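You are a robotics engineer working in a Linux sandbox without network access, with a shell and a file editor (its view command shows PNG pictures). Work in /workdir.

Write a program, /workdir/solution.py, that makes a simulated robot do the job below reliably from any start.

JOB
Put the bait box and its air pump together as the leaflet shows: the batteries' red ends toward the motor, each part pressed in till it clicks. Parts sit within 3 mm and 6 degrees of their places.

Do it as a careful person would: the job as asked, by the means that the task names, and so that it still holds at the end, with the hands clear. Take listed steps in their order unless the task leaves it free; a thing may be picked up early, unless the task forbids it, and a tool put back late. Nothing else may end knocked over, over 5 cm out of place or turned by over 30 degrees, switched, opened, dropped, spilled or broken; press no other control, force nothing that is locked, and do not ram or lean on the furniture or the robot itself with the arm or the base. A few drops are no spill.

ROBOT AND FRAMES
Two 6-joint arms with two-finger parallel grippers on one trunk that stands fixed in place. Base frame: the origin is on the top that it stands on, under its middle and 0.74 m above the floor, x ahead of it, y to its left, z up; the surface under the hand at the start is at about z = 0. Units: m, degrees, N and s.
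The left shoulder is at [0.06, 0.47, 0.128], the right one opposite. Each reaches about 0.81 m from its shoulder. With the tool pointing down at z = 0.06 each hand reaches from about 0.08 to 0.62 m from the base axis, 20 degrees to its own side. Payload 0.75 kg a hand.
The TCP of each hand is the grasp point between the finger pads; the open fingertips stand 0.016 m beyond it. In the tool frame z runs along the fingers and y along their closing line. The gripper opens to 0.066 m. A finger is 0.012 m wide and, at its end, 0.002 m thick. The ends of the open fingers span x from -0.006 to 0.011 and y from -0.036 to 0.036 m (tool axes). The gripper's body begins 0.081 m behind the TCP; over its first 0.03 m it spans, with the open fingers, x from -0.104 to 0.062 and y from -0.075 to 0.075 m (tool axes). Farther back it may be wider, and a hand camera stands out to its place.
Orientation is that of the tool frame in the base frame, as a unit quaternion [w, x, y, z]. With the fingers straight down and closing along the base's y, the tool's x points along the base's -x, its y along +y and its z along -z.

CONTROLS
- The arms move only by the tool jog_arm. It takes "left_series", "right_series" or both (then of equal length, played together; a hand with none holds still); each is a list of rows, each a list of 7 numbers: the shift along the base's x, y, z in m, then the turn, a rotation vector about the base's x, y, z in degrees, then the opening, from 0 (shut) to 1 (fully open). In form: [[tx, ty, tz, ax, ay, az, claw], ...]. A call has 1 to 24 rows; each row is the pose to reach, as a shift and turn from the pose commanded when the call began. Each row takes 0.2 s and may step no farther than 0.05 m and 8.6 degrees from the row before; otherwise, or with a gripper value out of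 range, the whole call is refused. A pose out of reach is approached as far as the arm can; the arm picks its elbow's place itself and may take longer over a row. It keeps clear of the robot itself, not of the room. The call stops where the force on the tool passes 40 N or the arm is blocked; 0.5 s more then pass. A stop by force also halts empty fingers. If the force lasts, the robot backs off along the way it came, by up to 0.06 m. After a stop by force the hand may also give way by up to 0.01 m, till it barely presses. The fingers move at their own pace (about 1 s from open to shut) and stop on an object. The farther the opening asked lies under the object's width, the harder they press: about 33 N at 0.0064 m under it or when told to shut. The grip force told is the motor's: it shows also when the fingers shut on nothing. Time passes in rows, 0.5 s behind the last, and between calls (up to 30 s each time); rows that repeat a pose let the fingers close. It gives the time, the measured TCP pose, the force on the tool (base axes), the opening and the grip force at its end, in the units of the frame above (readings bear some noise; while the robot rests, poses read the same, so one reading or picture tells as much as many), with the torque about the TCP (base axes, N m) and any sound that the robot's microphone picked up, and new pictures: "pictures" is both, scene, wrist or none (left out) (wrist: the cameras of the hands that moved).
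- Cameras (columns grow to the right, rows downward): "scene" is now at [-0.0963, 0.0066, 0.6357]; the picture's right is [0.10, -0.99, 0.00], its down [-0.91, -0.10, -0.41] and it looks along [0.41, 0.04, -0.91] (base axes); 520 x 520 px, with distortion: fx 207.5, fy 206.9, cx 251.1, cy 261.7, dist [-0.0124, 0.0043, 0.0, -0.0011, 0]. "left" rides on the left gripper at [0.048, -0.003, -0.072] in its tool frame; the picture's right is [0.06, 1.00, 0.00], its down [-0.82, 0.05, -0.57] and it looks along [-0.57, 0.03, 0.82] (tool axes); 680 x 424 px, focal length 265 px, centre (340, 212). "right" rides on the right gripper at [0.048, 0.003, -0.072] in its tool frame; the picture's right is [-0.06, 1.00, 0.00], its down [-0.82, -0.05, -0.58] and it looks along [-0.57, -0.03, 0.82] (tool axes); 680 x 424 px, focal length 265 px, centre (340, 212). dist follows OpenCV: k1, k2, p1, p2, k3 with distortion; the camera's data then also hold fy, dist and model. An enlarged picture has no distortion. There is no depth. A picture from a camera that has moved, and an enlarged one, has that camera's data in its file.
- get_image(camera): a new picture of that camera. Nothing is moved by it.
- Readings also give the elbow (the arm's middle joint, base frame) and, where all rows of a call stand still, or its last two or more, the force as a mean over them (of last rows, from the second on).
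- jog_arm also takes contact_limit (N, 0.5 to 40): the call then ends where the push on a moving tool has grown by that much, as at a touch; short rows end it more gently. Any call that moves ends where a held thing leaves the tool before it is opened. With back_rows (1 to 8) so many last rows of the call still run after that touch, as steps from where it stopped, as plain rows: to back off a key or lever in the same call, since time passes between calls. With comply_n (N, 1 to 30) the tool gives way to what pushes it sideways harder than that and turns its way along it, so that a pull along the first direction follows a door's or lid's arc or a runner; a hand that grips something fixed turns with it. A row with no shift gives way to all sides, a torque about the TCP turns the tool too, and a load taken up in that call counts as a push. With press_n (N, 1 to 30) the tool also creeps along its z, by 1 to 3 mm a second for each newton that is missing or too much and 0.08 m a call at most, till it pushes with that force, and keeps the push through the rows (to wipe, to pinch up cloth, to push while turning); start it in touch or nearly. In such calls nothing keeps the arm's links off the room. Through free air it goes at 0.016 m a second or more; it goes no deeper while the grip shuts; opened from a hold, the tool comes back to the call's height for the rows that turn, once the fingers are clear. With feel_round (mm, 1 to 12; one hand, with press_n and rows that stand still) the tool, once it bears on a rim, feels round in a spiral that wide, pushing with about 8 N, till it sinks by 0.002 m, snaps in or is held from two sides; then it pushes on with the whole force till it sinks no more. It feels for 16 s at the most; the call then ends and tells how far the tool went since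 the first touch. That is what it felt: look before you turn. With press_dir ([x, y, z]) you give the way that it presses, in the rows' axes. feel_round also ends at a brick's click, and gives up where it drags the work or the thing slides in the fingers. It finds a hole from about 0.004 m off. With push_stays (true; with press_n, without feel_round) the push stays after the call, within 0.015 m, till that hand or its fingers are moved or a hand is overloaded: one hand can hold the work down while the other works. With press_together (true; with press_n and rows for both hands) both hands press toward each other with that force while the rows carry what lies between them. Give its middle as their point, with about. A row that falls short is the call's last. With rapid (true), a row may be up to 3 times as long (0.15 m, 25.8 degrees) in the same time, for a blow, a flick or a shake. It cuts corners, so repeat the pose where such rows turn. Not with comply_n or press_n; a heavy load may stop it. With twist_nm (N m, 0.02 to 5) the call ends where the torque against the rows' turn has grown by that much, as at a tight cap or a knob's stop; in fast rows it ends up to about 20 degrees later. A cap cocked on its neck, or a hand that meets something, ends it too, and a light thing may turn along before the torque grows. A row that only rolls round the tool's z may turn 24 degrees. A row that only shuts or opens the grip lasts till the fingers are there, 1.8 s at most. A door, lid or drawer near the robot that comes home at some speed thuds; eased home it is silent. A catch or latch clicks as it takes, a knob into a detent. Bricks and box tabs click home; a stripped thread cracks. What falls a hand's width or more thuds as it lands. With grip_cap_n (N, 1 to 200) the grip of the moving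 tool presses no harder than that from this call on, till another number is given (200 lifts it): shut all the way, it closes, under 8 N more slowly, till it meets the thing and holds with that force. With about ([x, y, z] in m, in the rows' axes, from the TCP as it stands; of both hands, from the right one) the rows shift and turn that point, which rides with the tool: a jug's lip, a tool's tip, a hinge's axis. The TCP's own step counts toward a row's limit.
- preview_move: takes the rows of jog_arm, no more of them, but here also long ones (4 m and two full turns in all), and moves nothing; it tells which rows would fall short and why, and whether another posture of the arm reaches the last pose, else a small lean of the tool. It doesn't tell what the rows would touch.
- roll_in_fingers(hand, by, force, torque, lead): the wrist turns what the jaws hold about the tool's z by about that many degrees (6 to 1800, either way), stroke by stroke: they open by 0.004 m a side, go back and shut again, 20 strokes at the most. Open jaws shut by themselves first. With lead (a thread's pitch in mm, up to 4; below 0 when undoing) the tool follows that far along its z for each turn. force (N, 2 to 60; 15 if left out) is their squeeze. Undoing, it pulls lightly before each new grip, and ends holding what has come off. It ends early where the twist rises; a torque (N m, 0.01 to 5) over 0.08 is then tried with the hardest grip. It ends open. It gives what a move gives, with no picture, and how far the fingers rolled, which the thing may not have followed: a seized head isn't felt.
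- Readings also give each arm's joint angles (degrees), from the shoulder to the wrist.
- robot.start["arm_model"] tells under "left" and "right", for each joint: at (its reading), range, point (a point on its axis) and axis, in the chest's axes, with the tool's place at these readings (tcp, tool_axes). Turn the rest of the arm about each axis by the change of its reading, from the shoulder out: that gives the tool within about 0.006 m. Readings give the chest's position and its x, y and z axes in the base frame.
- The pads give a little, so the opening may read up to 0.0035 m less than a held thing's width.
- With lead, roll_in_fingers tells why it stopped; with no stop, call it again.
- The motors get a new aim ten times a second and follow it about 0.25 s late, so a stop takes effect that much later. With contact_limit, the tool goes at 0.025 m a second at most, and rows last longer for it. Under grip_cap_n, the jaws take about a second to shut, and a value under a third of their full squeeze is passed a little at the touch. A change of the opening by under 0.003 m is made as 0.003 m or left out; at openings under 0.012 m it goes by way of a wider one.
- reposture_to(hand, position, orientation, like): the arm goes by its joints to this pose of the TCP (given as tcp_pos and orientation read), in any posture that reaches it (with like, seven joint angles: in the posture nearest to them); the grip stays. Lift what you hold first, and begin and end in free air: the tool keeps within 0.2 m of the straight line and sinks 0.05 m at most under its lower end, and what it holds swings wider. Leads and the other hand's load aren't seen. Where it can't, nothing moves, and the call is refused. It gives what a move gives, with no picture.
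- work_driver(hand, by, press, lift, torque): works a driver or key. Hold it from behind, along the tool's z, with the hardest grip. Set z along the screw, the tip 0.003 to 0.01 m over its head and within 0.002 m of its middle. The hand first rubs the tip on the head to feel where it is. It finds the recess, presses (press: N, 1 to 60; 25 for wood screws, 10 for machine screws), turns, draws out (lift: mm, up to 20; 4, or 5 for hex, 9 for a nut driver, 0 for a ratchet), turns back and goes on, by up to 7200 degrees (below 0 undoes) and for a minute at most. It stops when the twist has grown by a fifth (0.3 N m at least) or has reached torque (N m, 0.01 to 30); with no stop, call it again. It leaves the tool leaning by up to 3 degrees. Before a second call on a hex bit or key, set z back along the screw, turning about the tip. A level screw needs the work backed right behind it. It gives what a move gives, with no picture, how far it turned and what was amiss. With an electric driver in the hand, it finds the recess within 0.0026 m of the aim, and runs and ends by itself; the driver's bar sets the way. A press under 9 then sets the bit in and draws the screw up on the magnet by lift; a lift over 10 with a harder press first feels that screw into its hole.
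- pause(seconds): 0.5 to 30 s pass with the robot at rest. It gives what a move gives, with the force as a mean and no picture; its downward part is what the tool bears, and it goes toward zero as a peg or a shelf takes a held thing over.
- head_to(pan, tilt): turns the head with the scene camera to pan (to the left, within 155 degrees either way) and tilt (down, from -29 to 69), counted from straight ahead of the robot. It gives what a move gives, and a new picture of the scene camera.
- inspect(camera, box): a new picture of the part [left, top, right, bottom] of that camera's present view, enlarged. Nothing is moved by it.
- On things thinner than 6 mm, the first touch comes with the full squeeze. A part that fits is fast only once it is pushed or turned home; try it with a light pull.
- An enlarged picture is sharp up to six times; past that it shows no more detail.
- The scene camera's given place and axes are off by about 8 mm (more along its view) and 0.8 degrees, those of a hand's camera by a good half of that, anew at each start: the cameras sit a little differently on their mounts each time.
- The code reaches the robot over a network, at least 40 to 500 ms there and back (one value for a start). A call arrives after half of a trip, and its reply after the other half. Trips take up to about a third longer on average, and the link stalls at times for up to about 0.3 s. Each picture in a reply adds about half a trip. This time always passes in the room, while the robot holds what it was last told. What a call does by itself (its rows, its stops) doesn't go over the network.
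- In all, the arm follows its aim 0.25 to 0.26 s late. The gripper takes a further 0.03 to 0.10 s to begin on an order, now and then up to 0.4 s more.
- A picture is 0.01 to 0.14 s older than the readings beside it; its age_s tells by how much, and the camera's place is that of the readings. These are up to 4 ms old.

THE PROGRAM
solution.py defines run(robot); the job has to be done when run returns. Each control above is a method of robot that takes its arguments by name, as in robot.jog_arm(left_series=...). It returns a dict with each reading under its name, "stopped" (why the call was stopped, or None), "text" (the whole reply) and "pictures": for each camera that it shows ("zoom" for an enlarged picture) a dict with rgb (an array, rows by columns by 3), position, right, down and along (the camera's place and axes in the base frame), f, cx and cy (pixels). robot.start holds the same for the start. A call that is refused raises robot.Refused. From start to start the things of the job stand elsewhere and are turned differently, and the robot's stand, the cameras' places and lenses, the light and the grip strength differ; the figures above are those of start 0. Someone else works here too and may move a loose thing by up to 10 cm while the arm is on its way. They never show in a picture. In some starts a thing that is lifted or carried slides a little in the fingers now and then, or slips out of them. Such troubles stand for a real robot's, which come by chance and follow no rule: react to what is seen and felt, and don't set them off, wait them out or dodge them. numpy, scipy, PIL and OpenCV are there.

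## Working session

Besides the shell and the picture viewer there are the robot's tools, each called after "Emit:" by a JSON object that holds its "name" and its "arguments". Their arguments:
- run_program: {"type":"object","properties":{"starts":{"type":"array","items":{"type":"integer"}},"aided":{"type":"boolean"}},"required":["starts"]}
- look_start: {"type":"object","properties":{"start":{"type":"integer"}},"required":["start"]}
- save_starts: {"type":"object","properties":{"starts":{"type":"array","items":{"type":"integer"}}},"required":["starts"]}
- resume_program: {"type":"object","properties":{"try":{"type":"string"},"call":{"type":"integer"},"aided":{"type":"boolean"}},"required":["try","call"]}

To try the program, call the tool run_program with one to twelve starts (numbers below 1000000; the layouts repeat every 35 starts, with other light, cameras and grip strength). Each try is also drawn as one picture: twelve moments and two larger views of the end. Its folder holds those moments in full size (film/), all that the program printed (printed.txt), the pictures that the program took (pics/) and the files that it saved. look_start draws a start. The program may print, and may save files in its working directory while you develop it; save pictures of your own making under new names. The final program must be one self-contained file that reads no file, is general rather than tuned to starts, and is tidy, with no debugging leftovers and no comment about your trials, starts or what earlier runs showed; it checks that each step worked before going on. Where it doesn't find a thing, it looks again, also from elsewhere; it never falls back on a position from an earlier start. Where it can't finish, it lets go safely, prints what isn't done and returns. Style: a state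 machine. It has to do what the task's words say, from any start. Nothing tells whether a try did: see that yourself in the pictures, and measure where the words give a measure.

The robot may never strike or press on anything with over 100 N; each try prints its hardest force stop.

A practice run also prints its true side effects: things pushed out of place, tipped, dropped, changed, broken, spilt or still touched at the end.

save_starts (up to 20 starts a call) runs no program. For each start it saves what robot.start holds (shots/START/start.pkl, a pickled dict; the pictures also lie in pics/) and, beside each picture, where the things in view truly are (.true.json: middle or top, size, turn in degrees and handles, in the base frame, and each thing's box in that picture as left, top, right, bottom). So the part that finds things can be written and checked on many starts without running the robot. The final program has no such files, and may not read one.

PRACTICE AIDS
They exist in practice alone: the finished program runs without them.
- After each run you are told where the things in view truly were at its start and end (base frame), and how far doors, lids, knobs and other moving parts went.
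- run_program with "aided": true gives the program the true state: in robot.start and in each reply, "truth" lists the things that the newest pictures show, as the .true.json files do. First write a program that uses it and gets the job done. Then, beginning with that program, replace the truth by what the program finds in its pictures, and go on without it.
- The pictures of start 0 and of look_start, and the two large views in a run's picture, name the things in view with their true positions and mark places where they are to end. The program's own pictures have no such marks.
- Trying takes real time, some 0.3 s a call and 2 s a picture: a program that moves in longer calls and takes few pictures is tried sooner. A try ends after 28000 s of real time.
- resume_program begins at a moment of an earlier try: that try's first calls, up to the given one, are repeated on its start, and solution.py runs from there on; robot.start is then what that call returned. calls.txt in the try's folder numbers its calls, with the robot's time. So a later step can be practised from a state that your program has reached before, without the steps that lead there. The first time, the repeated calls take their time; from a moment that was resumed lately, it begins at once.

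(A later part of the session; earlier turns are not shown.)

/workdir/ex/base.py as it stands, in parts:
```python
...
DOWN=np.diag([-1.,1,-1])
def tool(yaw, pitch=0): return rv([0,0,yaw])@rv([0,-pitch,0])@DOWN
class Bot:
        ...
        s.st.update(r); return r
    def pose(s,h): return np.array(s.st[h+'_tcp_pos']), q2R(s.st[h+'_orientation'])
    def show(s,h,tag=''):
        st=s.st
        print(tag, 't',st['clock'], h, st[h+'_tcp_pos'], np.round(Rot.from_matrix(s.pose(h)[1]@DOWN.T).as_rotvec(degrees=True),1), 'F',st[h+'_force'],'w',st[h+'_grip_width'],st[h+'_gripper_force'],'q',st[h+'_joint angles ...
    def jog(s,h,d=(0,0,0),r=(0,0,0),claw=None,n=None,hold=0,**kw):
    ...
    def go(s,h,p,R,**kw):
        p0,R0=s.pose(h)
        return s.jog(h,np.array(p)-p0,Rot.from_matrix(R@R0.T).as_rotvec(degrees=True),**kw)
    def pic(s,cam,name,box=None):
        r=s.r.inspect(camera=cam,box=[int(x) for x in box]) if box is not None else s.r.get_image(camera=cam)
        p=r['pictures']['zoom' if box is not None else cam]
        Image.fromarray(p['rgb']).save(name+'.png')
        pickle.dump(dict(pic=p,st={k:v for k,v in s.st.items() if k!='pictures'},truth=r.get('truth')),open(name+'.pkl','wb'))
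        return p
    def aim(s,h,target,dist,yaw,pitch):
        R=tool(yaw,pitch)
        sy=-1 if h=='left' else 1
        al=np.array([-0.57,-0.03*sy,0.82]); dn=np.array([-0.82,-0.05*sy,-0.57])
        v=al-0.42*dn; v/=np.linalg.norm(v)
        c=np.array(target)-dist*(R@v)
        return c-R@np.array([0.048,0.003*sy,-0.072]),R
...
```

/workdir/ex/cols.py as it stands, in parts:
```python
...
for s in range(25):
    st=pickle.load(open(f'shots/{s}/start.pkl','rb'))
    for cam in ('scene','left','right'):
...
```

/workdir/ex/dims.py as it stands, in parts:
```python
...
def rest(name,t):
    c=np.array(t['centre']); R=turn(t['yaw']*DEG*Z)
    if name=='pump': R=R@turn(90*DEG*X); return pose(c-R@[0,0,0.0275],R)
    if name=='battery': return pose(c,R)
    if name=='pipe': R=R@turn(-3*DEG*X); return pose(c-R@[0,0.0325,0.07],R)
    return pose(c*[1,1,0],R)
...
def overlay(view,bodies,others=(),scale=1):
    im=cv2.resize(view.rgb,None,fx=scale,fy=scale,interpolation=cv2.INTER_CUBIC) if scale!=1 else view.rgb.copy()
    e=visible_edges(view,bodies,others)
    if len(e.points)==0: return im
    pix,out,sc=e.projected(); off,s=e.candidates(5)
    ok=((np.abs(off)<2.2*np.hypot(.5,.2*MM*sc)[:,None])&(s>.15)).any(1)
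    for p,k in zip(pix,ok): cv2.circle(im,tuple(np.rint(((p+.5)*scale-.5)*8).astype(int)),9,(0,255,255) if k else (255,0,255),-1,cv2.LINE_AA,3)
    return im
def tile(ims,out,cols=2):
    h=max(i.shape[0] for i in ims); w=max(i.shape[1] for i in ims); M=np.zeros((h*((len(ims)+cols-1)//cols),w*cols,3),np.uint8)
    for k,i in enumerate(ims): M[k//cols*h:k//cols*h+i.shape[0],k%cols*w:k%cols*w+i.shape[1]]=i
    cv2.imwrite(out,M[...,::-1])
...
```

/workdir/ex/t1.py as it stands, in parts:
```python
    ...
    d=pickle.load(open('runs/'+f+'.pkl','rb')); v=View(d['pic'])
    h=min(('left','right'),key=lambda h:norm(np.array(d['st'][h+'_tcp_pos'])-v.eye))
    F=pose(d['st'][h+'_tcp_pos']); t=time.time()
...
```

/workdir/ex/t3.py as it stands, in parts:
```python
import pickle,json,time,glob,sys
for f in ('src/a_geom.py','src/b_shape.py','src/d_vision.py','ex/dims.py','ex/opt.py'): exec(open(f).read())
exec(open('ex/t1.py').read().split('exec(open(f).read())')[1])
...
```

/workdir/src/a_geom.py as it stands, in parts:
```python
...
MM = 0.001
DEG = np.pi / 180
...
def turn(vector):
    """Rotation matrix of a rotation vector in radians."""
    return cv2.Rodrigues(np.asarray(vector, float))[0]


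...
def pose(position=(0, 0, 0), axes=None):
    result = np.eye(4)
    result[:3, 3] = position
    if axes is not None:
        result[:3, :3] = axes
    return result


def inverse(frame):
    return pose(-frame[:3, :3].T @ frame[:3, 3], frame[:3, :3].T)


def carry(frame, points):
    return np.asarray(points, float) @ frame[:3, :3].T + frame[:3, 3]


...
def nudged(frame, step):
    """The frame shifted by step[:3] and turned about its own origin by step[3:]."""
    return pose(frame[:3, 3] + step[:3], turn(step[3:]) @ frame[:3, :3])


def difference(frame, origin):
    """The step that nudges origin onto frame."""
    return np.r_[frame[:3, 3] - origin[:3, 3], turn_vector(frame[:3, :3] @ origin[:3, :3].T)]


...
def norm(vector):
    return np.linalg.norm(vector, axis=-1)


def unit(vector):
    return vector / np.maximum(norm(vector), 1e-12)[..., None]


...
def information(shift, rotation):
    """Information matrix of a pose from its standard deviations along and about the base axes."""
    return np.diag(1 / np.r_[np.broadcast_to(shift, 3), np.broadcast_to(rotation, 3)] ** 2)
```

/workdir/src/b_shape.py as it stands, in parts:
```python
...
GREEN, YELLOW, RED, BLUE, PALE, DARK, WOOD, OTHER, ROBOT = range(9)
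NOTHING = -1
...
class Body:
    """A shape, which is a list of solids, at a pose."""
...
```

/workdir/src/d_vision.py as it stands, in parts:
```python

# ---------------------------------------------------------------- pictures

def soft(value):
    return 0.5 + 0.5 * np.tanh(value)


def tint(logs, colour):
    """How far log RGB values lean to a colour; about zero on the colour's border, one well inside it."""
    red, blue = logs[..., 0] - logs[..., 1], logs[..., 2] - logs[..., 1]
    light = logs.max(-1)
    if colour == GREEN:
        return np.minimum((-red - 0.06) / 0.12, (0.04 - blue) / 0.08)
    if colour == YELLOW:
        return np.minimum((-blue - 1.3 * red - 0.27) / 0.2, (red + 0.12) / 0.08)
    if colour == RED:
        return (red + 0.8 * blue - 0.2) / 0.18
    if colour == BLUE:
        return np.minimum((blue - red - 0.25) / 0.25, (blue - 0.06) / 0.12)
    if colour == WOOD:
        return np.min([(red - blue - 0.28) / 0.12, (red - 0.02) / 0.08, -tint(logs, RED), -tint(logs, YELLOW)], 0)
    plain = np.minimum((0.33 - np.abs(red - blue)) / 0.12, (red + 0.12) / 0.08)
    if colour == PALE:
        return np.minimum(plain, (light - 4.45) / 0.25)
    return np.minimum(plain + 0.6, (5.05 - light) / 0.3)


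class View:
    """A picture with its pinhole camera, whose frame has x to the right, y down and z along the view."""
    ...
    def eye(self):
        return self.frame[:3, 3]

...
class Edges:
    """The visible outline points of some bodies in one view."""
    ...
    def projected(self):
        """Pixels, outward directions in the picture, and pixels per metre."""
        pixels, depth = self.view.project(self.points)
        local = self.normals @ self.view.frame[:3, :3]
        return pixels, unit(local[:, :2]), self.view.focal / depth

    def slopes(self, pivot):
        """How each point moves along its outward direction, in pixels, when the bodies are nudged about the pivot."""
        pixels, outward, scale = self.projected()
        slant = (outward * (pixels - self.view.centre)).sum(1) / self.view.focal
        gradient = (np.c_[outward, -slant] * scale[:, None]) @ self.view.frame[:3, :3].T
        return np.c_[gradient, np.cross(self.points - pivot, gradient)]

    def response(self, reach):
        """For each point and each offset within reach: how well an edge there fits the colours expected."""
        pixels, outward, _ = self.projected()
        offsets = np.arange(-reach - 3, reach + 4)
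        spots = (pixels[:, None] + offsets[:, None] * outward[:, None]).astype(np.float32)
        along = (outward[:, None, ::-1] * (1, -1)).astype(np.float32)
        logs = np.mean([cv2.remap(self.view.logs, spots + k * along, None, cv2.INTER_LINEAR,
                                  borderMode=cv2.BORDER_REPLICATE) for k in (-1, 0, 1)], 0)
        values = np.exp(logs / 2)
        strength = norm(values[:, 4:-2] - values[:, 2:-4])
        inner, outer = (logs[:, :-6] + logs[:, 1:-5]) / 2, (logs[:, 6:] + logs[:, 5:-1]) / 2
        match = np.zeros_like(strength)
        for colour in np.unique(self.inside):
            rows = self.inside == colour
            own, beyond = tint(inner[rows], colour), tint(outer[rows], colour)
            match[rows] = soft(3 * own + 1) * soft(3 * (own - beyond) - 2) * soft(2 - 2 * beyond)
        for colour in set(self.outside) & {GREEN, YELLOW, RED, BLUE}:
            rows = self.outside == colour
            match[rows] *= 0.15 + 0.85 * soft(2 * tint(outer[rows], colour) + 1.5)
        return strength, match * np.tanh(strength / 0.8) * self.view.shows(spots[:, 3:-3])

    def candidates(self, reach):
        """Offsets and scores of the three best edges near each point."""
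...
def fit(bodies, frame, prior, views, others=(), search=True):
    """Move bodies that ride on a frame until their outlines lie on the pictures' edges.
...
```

View /workdir/v/a.png

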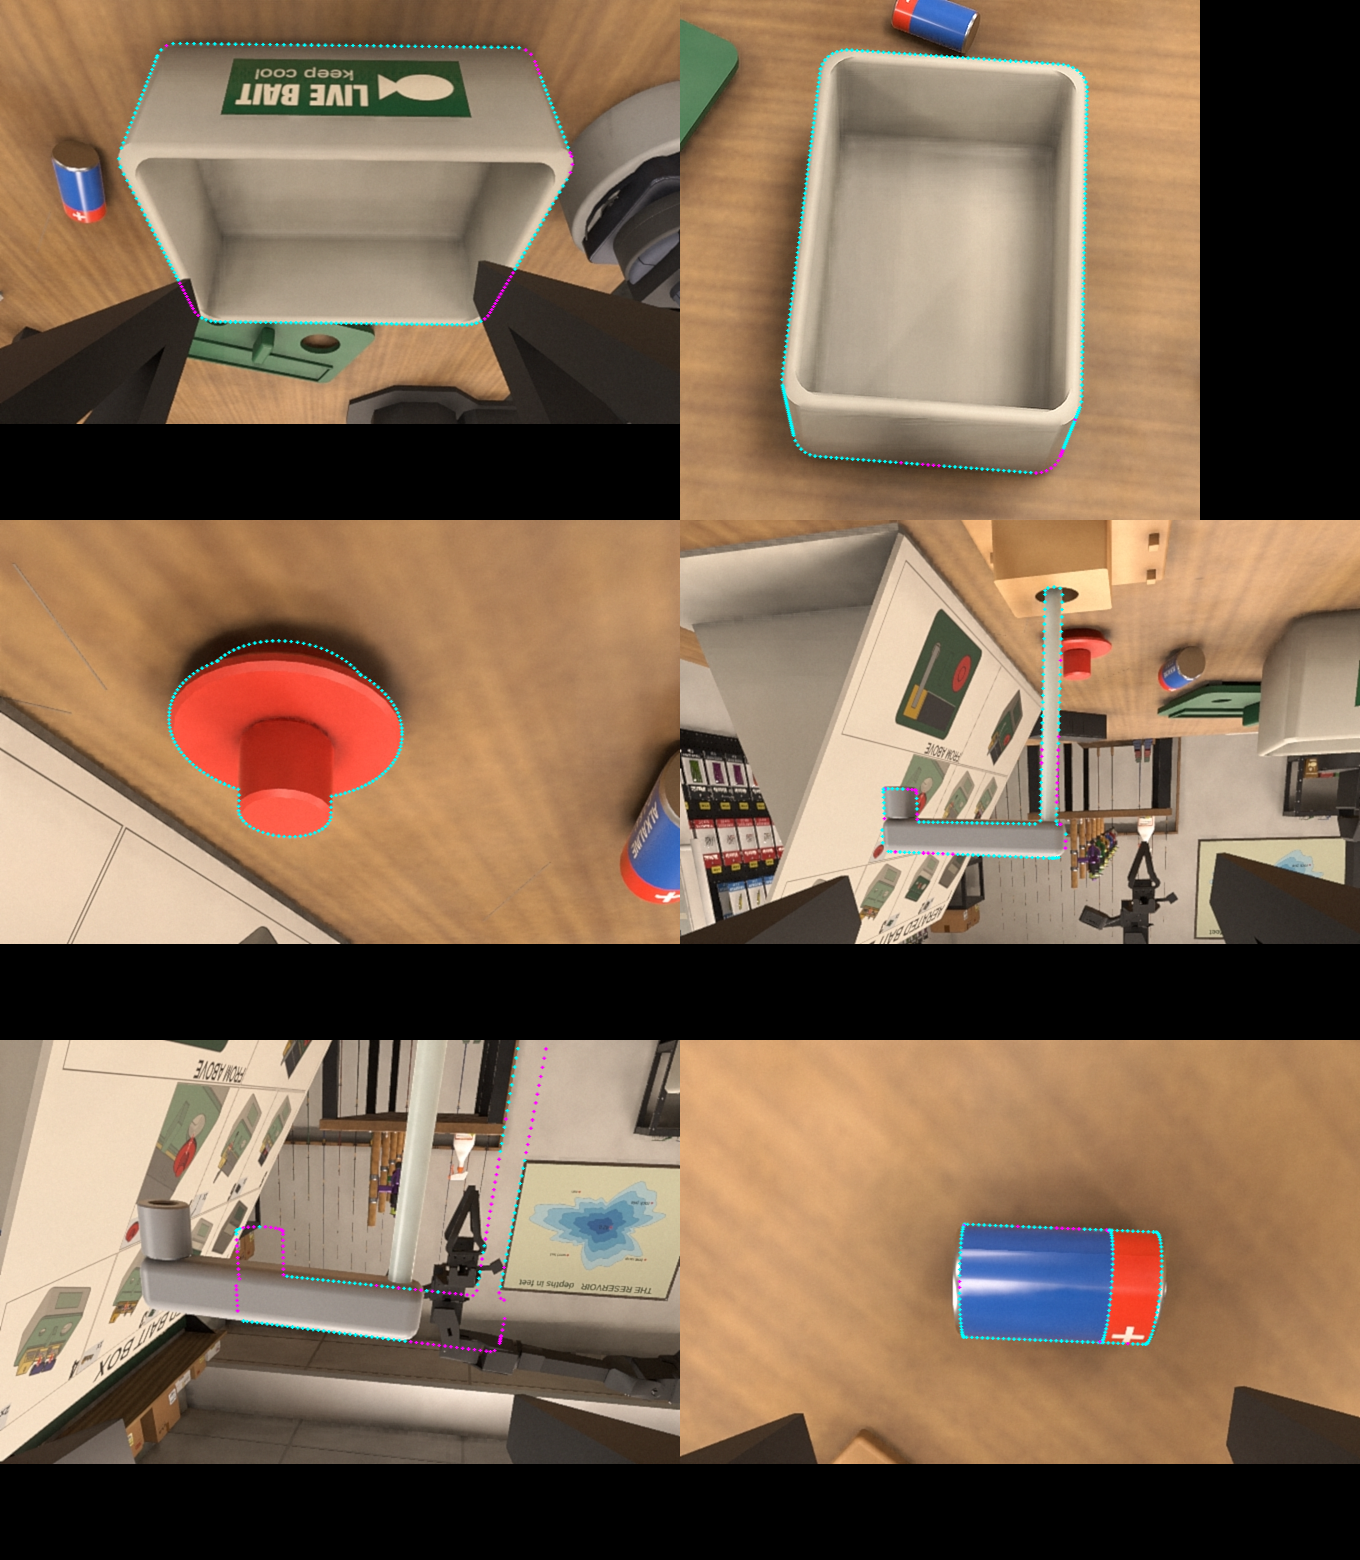

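```bash
cd /workdir; cat > ex/t4.py <<'EOF'
import pickle,json,time,glob,sys
for f in ('src/a_geom.py','src/b_shape.py','src/d_vision.py','ex/dims.py','ex/opt.py'): exec(open(f).read())
np.set_printoptions(precision=2,suppress=True,linewidth=200)
def tool(st,h):
    q=st[h+'_orientation']; return pose(st[h+'_tcp_pos'],Rotation.from_quat([*q[1:],q[0]]).as_matrix())
D=[]
for s in range(25):
    st=pickle.load(open(f'shots/{s}/start.pkl','rb'))
    for h in ('left','right'):
        v=View(st['pictures'][h]); v.frame=inverse(tool(st,h))@v.frame; D.append((v,st[h+'_grip_width'],(s,h)))
for k in range(4):
    d=pickle.load(open(f'runs/006_start0/fl{k}.pkl','rb')); v=View(d['pic']); v.frame=inverse(tool(d['st'],'left'))@v.frame; D.append((v,d['st']['left_grip_width'],(0,'left')))
print(np.array([v.eye*1000 for v,_,_ in D[:12]]).T)
def outl(eye,w,g):
    xf,xn,t,xa,ya,xe,ye=g; P=[];N=[]
    for s in (1,-1):
        pts=np.array([[xa,ya,-30],[xf,0,16],[xn,0,16],[xn,t,16],[xe,ye,-14]])*MM; pts[:,1]=s*(pts[:,1]+w/2); c=pts.mean(0)
        for a,b,n in ((0,1,25),(1,2,12),(3,4,20)):
            u=np.linspace(.08,.92,n)[:,None]; p=pts[a]+u*(pts[b]-pts[a]); m=unit(np.cross(pts[b]-pts[a],p-eye)); m*=np.sign(m@(pts[a]-c))[:,None]; P.append(p);N.append(m)
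    return np.vstack(P),np.vstack(N)
class Bl:
    traced=True; holes=(); colour=DARK
    def __init__(s,w,g): s.w=w; s.g=g
    def outline(s,eye,step,hollow): return outl(eye,s.w,s.g)
    def hit(s,eye,rays): return np.full(len(rays),np.inf)
def E(v,w,g,o):
    F=nudged(np.eye(4),o); P,N=outl(carry(inverse(F),v.eye),w,g); return Edges(v,carry(F,P),N,np.full(len(P),DARK),np.full(len(P),NOTHING),1.2*MM)
g=np.array([-1.5,7.5,1.5,-12,1.0,15,11.]); keys=sorted({k for _,_,k in D}); off={}
for rnd in range(3):
  for v,w,k in D[:50]:
    r=fit([Body('f',[Bl(w,g)])],np.eye(4),information(3*MM,.3*DEG),[v]); off[k]=difference(r.frame,np.eye(4))
  for reach,width in ((12,4),(8,2),(5,1),(4,1)):
    n=7+6*len(keys); H=np.zeros((n,n)); b=np.zeros(n); sh=[]
    for j,(v,w,k) in enumerate(D):
        e=E(v,w,g,off[k]); pix,out,sc=e.projected(); o,s=e.candidates(reach)
        J=np.c_[np.array([((E(v,w,g+.1*d,off[k]).projected()[0]-pix)*out).sum(1)/.1 for d in np.eye(7)]).T,e.slopes(np.zeros(3))]
        lk=s*np.exp(-.5*(o/width)**2); lk/=lk.sum(1,keepdims=True)+.05; i=keys.index(k); idx=np.r_[np.arange(7),7+6*i+np.arange(6)]
        H[np.ix_(idx,idx)]+=J.T@(J*lk.sum(1)[:,None]); b[idx]+=J.T@(lk*o).sum(1); sh.append(lk.sum(1).mean())
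    for i,k in enumerate(keys):
        sl=slice(7+6*i,13+6*i); I=information(3*MM,.3*DEG); H[sl,sl]+=I; b[sl]-=I@off[k]
    H[:7,:7]+=np.eye(7)*.01; d=np.linalg.solve(H,b); g+=d[:7]
    for i,k in enumerate(keys): off[k]+=d[7+6*i:13+6*i]
  print(g,np.mean(sh))
O=np.array([off[k] for k in keys])/np.r_[[MM]*3,[DEG]*3]; print(O.mean(0),O.std(0),np.abs(O).max(0)); print(O[:6]); print(np.array(sh))
tile([overlay(v,[Body('f',[Bl(w,g)],nudged(np.eye(4),off[k]))])[100:350] for v,w,k in [D[i] for i in (1,3,52,53)]],'v/a.png')
EOF
python3 ex/t4.py
```

```text
[[ 47.01  48.66  46.41  49.22  46.96  49.12  46.45  48.02  48.16  47.47  47.19  48.46]
 [ -2.26   2.5   -2.14   2.77  -2.35   2.72  -3.58   4.26  -2.29   1.46  -2.69   3.37]
 [-71.55 -72.12 -71.06 -72.54 -71.17 -72.44 -71.39 -72.86 -71.25 -72.35 -71.4  -72.26]]
[ -1.36   8.41   1.92 -17.92   4.5   14.53  14.87] 0.8012350831385127
[ -1.09   8.67   2.07 -17.6    4.48  14.82  14.86] 0.787346655949198
[ -0.96   8.79   2.15 -17.44   4.47  14.94  14.91] 0.7859834248737029
[-0.    0.03 -0.88  0.    0.   -0.08] [4.07 2.4  3.94 0.23 0.17 0.3 ] [10.2   6.52 11.36  0.57  0.65  0.96]
[[-1.38 -1.86  0.44 -0.12  0.16  0.36]
 [-2.72 -1.07  1.07  0.21 -0.23 -0.14]
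 [-3.99 -2.12  2.13 -0.01 -0.07  0.03]
 [ 3.68  1.79 -4.21 -0.22 -0.65 -0.49]
 [-4.03 -2.7   3.23  0.2   0.07  0.11]
 [ 1.36 -1.04 -4.41 -0.3   0.05  0.13]]
[0.77 0.77 0.84 0.49 0.88 0.89 0.89 0.86 0.87 0.91 0.89 0.94 0.94 0.95 0.83 0.6  0.45 0.88 0.95 0.94 0.95 0.91 0.8  0.93 0.88 0.94 0.77 0.94 0.48 0.47 0.74 0.94 0.46 0.89 0.53 0.32 0.89 0.91 0.6
 0.67 0.47 0.91 0.93 0.9  0.59 0.67 0.47 0.78 0.93 0.75 0.76 0.88 0.93 0.93]
```

View /workdir/v/a.png

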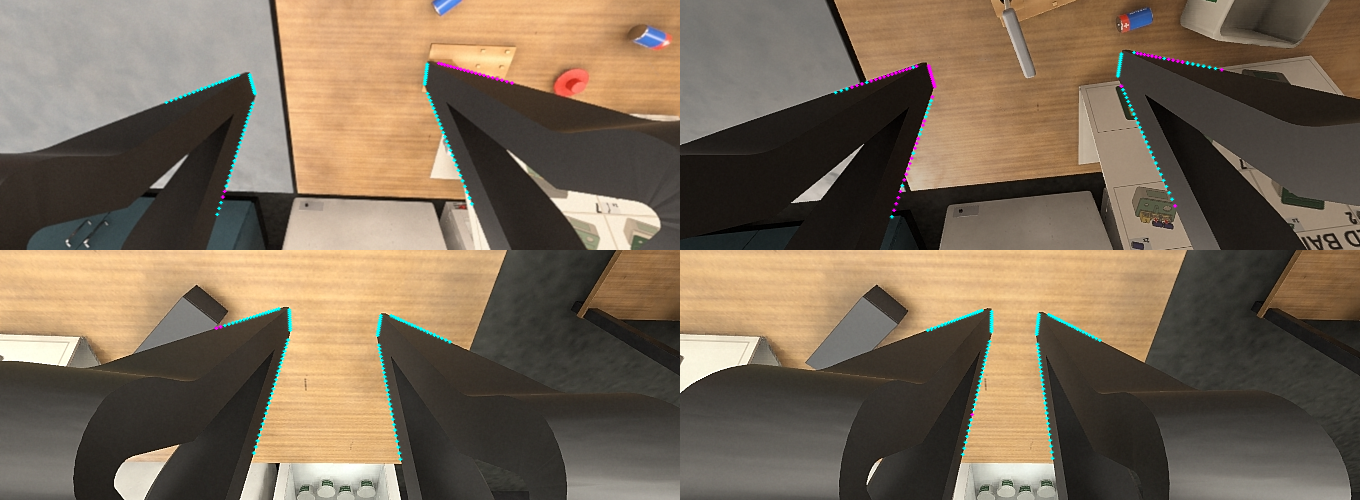

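```bash
cd /workdir; sed -i 's/information(3\*MM,.3\*DEG)/information(4*MM,1.0*DEG)/g' ex/t4.py; cat >> ex/t4.py <<'EOF'
for h in (0,1):
    o=O[h::2]; print(o.mean(0),o.std(0))
Rc=D[0][0].frame[:3,:3]
print(np.c_[O[0::2,:3]@Rc,O[0::2,3:]@Rc,sh[0:50:2],O[1::2,:3]@Rc,O[1::2,3:]@Rc,sh[1:50:2]][:14])
EOF
python3 ex/t4.py | grep -v '^ \[ *-\?[0-9. -]*\]xx' | tail -32
```

```text
[[ 47.01  48.66  46.41  49.22  46.96  49.12  46.45  48.02  48.16  47.47  47.19  48.46]
 [ -2.26   2.5   -2.14   2.77  -2.35   2.72  -3.58   4.26  -2.29   1.46  -2.69   3.37]
 [-71.55 -72.12 -71.06 -72.54 -71.17 -72.44 -71.39 -72.86 -71.25 -72.35 -71.4  -72.26]]
[ -1.29   8.47   1.83 -17.75   4.5   14.72  14.57] 0.8017569181479991
[ -1.33   8.38   2.02 -17.81   4.5   14.71  14.47] 0.8008168704019907
[ -1.38   8.43   1.72 -17.83   4.49  14.69  14.38] 0.7926158738777608
[-0.    0.19 -0.37  0.01  0.01 -0.06] [4.21 2.41 3.63 0.44 0.43 0.55] [11.4   6.56  8.96  1.21  1.97  1.45]
[[-0.93 -1.86  0.53 -0.12  0.32  0.37]
 [-2.66 -0.6   0.77  1.11 -0.75  1.07]
 [-3.57 -2.12  2.24 -0.   -0.02  0.03]
 [ 3.97  1.36 -4.97 -0.78 -1.97 -1.12]
 [-3.57 -2.65  3.29  0.38  0.29  0.23]
 [ 1.81 -1.08 -4.37 -0.46  0.19  0.03]]
[0.77 0.8  0.84 0.55 0.9  0.91 0.88 0.83 0.87 0.9  0.89 0.94 0.94 0.95 0.83 0.86 0.45 0.8  0.94 0.93 0.95 0.92 0.8  0.93 0.88 0.94 0.77 0.94 0.51 0.5  0.74 0.94 0.46 0.87 0.6  0.83 0.89 0.65 0.59
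 0.67 0.47 0.93 0.94 0.62 0.62 0.69 0.47 0.73 0.94 0.73 0.77 0.88 0.93 0.93]
[0.32 0.5  0.36 0.12 0.14 0.09] [3.48 2.21 2.84 0.4  0.36 0.44]
[-0.33 -0.11 -1.11 -0.1  -0.12 -0.21] [4.81 2.55 4.15 0.45 0.46 0.61]
[[ -1.91   0.37   0.91   0.32  -0.1    0.38   0.77  -0.75   1.69   2.14  -0.68  -1.56   0.22   0.8 ]
 [ -2.32   1.52   3.81  -0.02  -0.02   0.03   0.84   1.58  -0.32  -6.3   -2.01   1.18  -0.53   0.55]
 [ -2.85   0.9    4.65   0.31  -0.43  -0.02   0.9   -0.98   0.98  -4.65   0.16   0.37   0.29   0.91]
 [ -1.95  -1.42   0.29  -0.18  -0.21   0.16   0.88   2.24   1.77  -1.32   0.23   0.25  -0.77   0.83]
 [  0.03   3.49   0.43   0.36  -0.16  -0.04   0.87  -4.38   3.03   2.97  -0.17   0.57   0.17   0.9 ]
 [  1.17  -1.76  -5.55   0.42   0.04   0.42   0.89  -1.5   -3.06   5.36   0.1   -0.16  -0.24   0.94]
 [ -0.79   4.77  -2.34   0.49   0.31   0.06   0.94   2.55  -0.1   -0.79   0.16   0.34  -0.15   0.95]
 [  2.01  -5.52  -6.09   0.41   0.02   0.15   0.83   6.08   0.84 -10.01  -0.08   0.67  -0.43   0.86]
 [  3.27  -0.72  -0.59  -0.23  -0.13  -0.42   0.45  -0.    -0.52   7.45   0.01   0.01   0.08   0.8 ]
 [  6.4    0.66   4.15  -0.15  -0.15   0.11   0.94  -2.17   1.29   3.79  -0.26  -0.15  -0.     0.93]
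 [ -0.7   -1.9   -4.88   0.42  -0.09  -0.29   0.95  -1.58  -3.03  -9.8    0.33   0.31  -0.06   0.92]
 [  0.56  -0.67   2.02  -0.24   0.01  -0.06   0.8    2.74  -2.35  -4.25  -0.1    0.28   0.21   0.93]
 [ -0.85  -3.28  -3.78   0.34  -0.16  -0.13   0.88   0.75  -0.89  -2.52   0.14   0.88   0.09   0.94]
 [  3.05  -3.39  -3.24   0.32  -0.42  -0.1    0.77  -5.32   4.88   0.02   0.28   0.26   0.08   0.94]]
```

```bash
cd /workdir; python3 - <<'EOF'
s=open('src/d_vision.py').read()
s=s.replace("""    plain = np.minimum((0.33 - np.abs(red - blue)) / 0.12, (red + 0.12) / 0.08)
    if colour == PALE:
        return np.minimum(plain, (light - 4.45) / 0.25)
    return np.minimum(plain + 0.6, (5.05 - light) / 0.3)
""","""    if colour == PALE:
        return np.min([(0.35 - np.abs(red - blue)) / 0.14, (red + 0.12) / 0.05, (light - 4.3) / 0.3], 0)
    return (5.3 - light) / 0.4 - np.maximum(logs.max(-1) - logs.min(-1) - 0.2, 0) / 0.16
""")
s=s.replace("""            match[rows] = soft(3 * own + 1) * soft(3 * (own - beyond) - 2) * soft(2 - 2 * beyond)
""","""            match[rows] = soft(3 * own + 1) * soft(3 * (own - beyond) - 2) * soft(2 + (colour == DARK) * 2 - 2 * beyond)
""")
open('src/d_vision.py','w').write(s)
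EOF
cat > src/e_kin.py <<'EOF'

# ---------------------------------------------------------------- arm kinematics

DOWN = np.diag([-1.0, 1.0, -1.0])
JOINTS = [0, 1, 3, 4, 5, 6]


def pointing(yaw, pitch=0.0):
    """Tool axes: fingers down, then leaned by pitch about the closing line, then turned by yaw."""
    return turn(yaw * Z) @ turn(-pitch * Y) @ DOWN


class Kinematics:
    """A six-joint arm with a spherical wrist, built from the robot's own model of it."""

    def __init__(self, model, chest):
        self.rest = np.radians(model['at'])[JOINTS]
        self.limits = np.radians(model['range'])[JOINTS]
        self.points = np.array(model['point'])[JOINTS] + chest
        self.axes = unit(np.array(model['axis'])[JOINTS])
        self.tool = pose(model['tcp'] + chest, Rotation.from_matrix(np.transpose(model['tool_axes'])).as_matrix())
        self.shoulder, elbow, wrist = self.points[[1, 2, 4]]
        self.mirror = np.sign(self.axes[0, 2])
        self.upper, self.fore = norm(elbow - self.shoulder), norm(wrist - elbow)
        self.hand = norm(self.tool[:3, 3] - wrist)
        outward = np.cross(self.axes[1], Z)
        self.crank = np.arctan2((elbow - self.shoulder) @ outward, (elbow - self.shoulder)[2]) - self.rest[1]

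    def forward(self, angles):
        """The tool's pose, and each joint's point and axis."""
        frame, points, axes = np.eye(4), [], []
        for point, axis, angle in zip(self.points, self.axes, angles - self.rest):
            points.append(carry(frame, point))
            axes.append(frame[:3, :3] @ axis)
            rotation = turn(axis * angle)
            frame = frame @ pose(point - rotation @ point, rotation)
        return frame @ self.tool, np.array(points), np.array(axes)

    def solve(self, tools):
        """Joint angles for tool poses, elbow up and wrist unflipped, and the reach that the arm has to spare."""
        axes = tools[..., :3, :3]
        wrist = tools[..., :3, 3] - self.hand * axes[..., 2] - self.shoulder
        swing, flat, span = np.arctan2(wrist[..., 1], wrist[..., 0]), norm(wrist[..., :2]), norm(wrist)
        lift = np.arccos(np.clip((self.upper ** 2 + span ** 2 - self.fore ** 2) / (2 * self.upper * span), -1, 1))
        bend = np.arccos(np.clip((span ** 2 - self.upper ** 2 - self.fore ** 2) / (2 * self.upper * self.fore), -1, 1))
        upper = np.arctan2(flat, wrist[..., 2]) - lift
        across = np.stack([-np.sin(swing), np.cos(swing), 0 * swing], -1)
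        along = np.stack([np.sin(upper + bend) * np.cos(swing), np.sin(upper + bend) * np.sin(swing),
                          np.cos(upper + bend)], -1)
        fingers = axes[..., 2]
        hinge = unit(np.cross(along, fingers))
        roll = np.arctan2((np.cross(across, hinge) * along).sum(-1), (across * hinge).sum(-1))
        spin = np.arctan2((np.cross(hinge, axes[..., 1]) * fingers).sum(-1), (hinge * axes[..., 1]).sum(-1))
        pitch = np.arccos(np.clip((along * fingers).sum(-1), -1, 1))
        angles = np.stack([self.mirror * swing, upper - self.crank, bend + self.crank,
                           self.mirror * roll, pitch, self.mirror * spin], -1)
        return angles, self.upper + self.fore - span

EOF
cat > ex/t5.py <<'EOF'
import pickle,glob
for f in ('src/a_geom.py','src/e_kin.py'): exec(open(f).read())
np.set_printoptions(precision=2,suppress=True,linewidth=200)
def tool(st,h):
    q=st[h+'_orientation']; return pose(st[h+'_tcp_pos'],Rotation.from_quat([*q[1:],q[0]]).as_matrix())
st0=pickle.load(open('shots/0/start.pkl','rb'))
K={h:Kinematics(st0['arm_model'][h],np.array(st0['chest position'])) for h in ('left','right')}
print([(k.upper,k.fore,k.hand,k.crank/DEG) for k in K.values()])
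for f in sorted(glob.glob('runs/005*/*z.pkl'))[:8]:
    st=pickle.load(open(f,'rb'))['st']
    for h in K:
        q=np.radians(st[h+'_joint angles'])[JOINTS]; T=tool(st,h)
        print(h,(K[h].solve(T)[0]-q)/DEG, difference(K[h].forward(q)[0],T)/np.r_[[MM]*3,[DEG]*3])
EOF
python3 ex/t5.py
cat > ex/e4.py <<'EOF'
def run(robot):
    b=Bot(robot); st0=robot.start; rng=np.random.default_rng(1)
    T={t['name']:np.array(t['centre']) for t in st0['truth']}
    for h in ('left','right'):
        K=Kinematics(st0['arm_model'][h],np.array(st0['chest position'])); s=1 if h=='left' else -1
        home=b.pose(h)
        b.go(h,[0.25,0.3*s,0.27],tool_(-45*s)); b.pic(h,h+'f')
        k=0; last=-45*s
        while k<22:
            yaw=last+rng.uniform(-50,50); pitch=rng.uniform(-30,40)
            tg=T['bait box'] if (k%2 or h=='right' and k%4) else T['bait box lid'] if h=='left' else T['air pump']
            p,R=b.aim(h,tg+rng.normal(size=3)*[.02,.02,0],rng.uniform(.22,.36),yaw,pitch)
            q,spare=K.solve(pose(p,R))
            if spare<.02 or p[2]<.17 or p[2]>.3 or abs(q[3])>60*DEG or q[4]<25*DEG or q[4]>120*DEG or abs(q[5])>150*DEG or p[0]<.14 or p[0]>.36: continue
            last=yaw; b.go(h,p,R); b.pic(h,'%s%02d'%(h,k)); k+=1
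            if k in (8,16):
                for j,d in enumerate([(.002,0,0),(.002,0,0),(-.002,0,0),(-.002,0,0),(0,.002,0),(0,-.002,0),(0,0,-.002),(0,0,.002)]):
                    b.jog(h,d); b.show(h,str(d)); b.pic(h,'%s%02d_%d'%(h,k-1,j))
        b.go(h,[0.25,0.3*s,0.27],tool_(-45*s)); b.go(h,[0.3,0.45*s,0.3],tool_(0))
EOF
sed -i 's/^def tool(yaw, pitch=0)/def tool_(yaw, pitch=0)/; s/R=tool(yaw,pitch)/R=tool_(yaw,pitch)/' ex/base.py
cat ex/base.py src/a_geom.py src/e_kin.py ex/e4.py > solution.py
```

```text
[(np.float64(0.30584842651221866), np.float64(0.30003869750417195), np.float64(0.19972115561452172), np.float64(11.231548256648765)), (np.float64(0.30588970234383506), np.float64(0.30003374810177597), np.float64(0.19981564002850224), np.float64(11.226122300509644))]
left [-0.06 -0.03  0.06 -0.01 -0.12 -0.07] [-0.12 -0.43  0.08 -0.01  0.06  0.06]
right [ 0.04 -0.01 -0.    0.13  0.03 -0.06] [ 0.44 -0.41  0.01 -0.06 -0.12 -0.08]
left [-0.06 -0.03  0.06 -0.01 -0.12 -0.07] [-0.12 -0.43  0.08 -0.01  0.06  0.06]
right [ 0.03 -0.02 -0.08 -0.02 -0.01  0.09] [-0.02 -0.26 -0.52 -0.03  0.03  0.01]
left [ 0.02 -0.05  0.03  0.07 -0.08  0.02] [ 0.27  0.2  -0.26  0.08 -0.02  0.04]
right [ 0.16  0.06 -0.07 -0.09  0.05  0.17] [ 0.2  -0.46 -0.02  0.1  -0.02 -0.03]
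left [-0.08 -0.03  0.08  0.04 -0.13 -0.06] [-0.17 -0.58  0.11 -0.01  0.06 -0.02]
right [ 0.06 -0.04  0.09 -0.1  -0.15  0.15] [-0.13 -0.07  0.37  0.01  0.09  0.06]
left [-0.01  0.05 -0.01 -0.01  0.16  0.04] [ 0.39  0.18  0.34  0.06 -0.11  0.12]
right [ 0.04 -0.02 -0.02 -0.1  -0.05  0.24] [-0.23 -0.07 -0.13  0.01  0.09  0.17]
left [ 0.    0.02  0.   -0.04 -0.02  0.06] [ 0.1  -0.15  0.36 -0.08 -0.04  0.02]
right [-0.06  0.04  0.   -0.02 -0.01  0.15] [-0.24  0.11  0.23  0.03 -0.06  0.17]
left [-0.05 -0.03  0.05 -0.03 -0.01  0.1 ] [-0.07 -0.34  0.09 -0.02 -0.02 -0.08]
right [-0.06  0.04 -0.08 -0.02  0.07  0.05] [-0.24  0.11 -0.17  0.03 -0.06  0.07]
left [-0.08 -0.1   0.08 -0.01 -0.08  0.03] [ 0.2  -0.53 -0.19 -0.01  0.06 -0.06]
right [-0.03  0.01  0.    0.09  0.01 -0.  ] [-0.22  0.13  0.02 -0.03  0.04  0.07]
```

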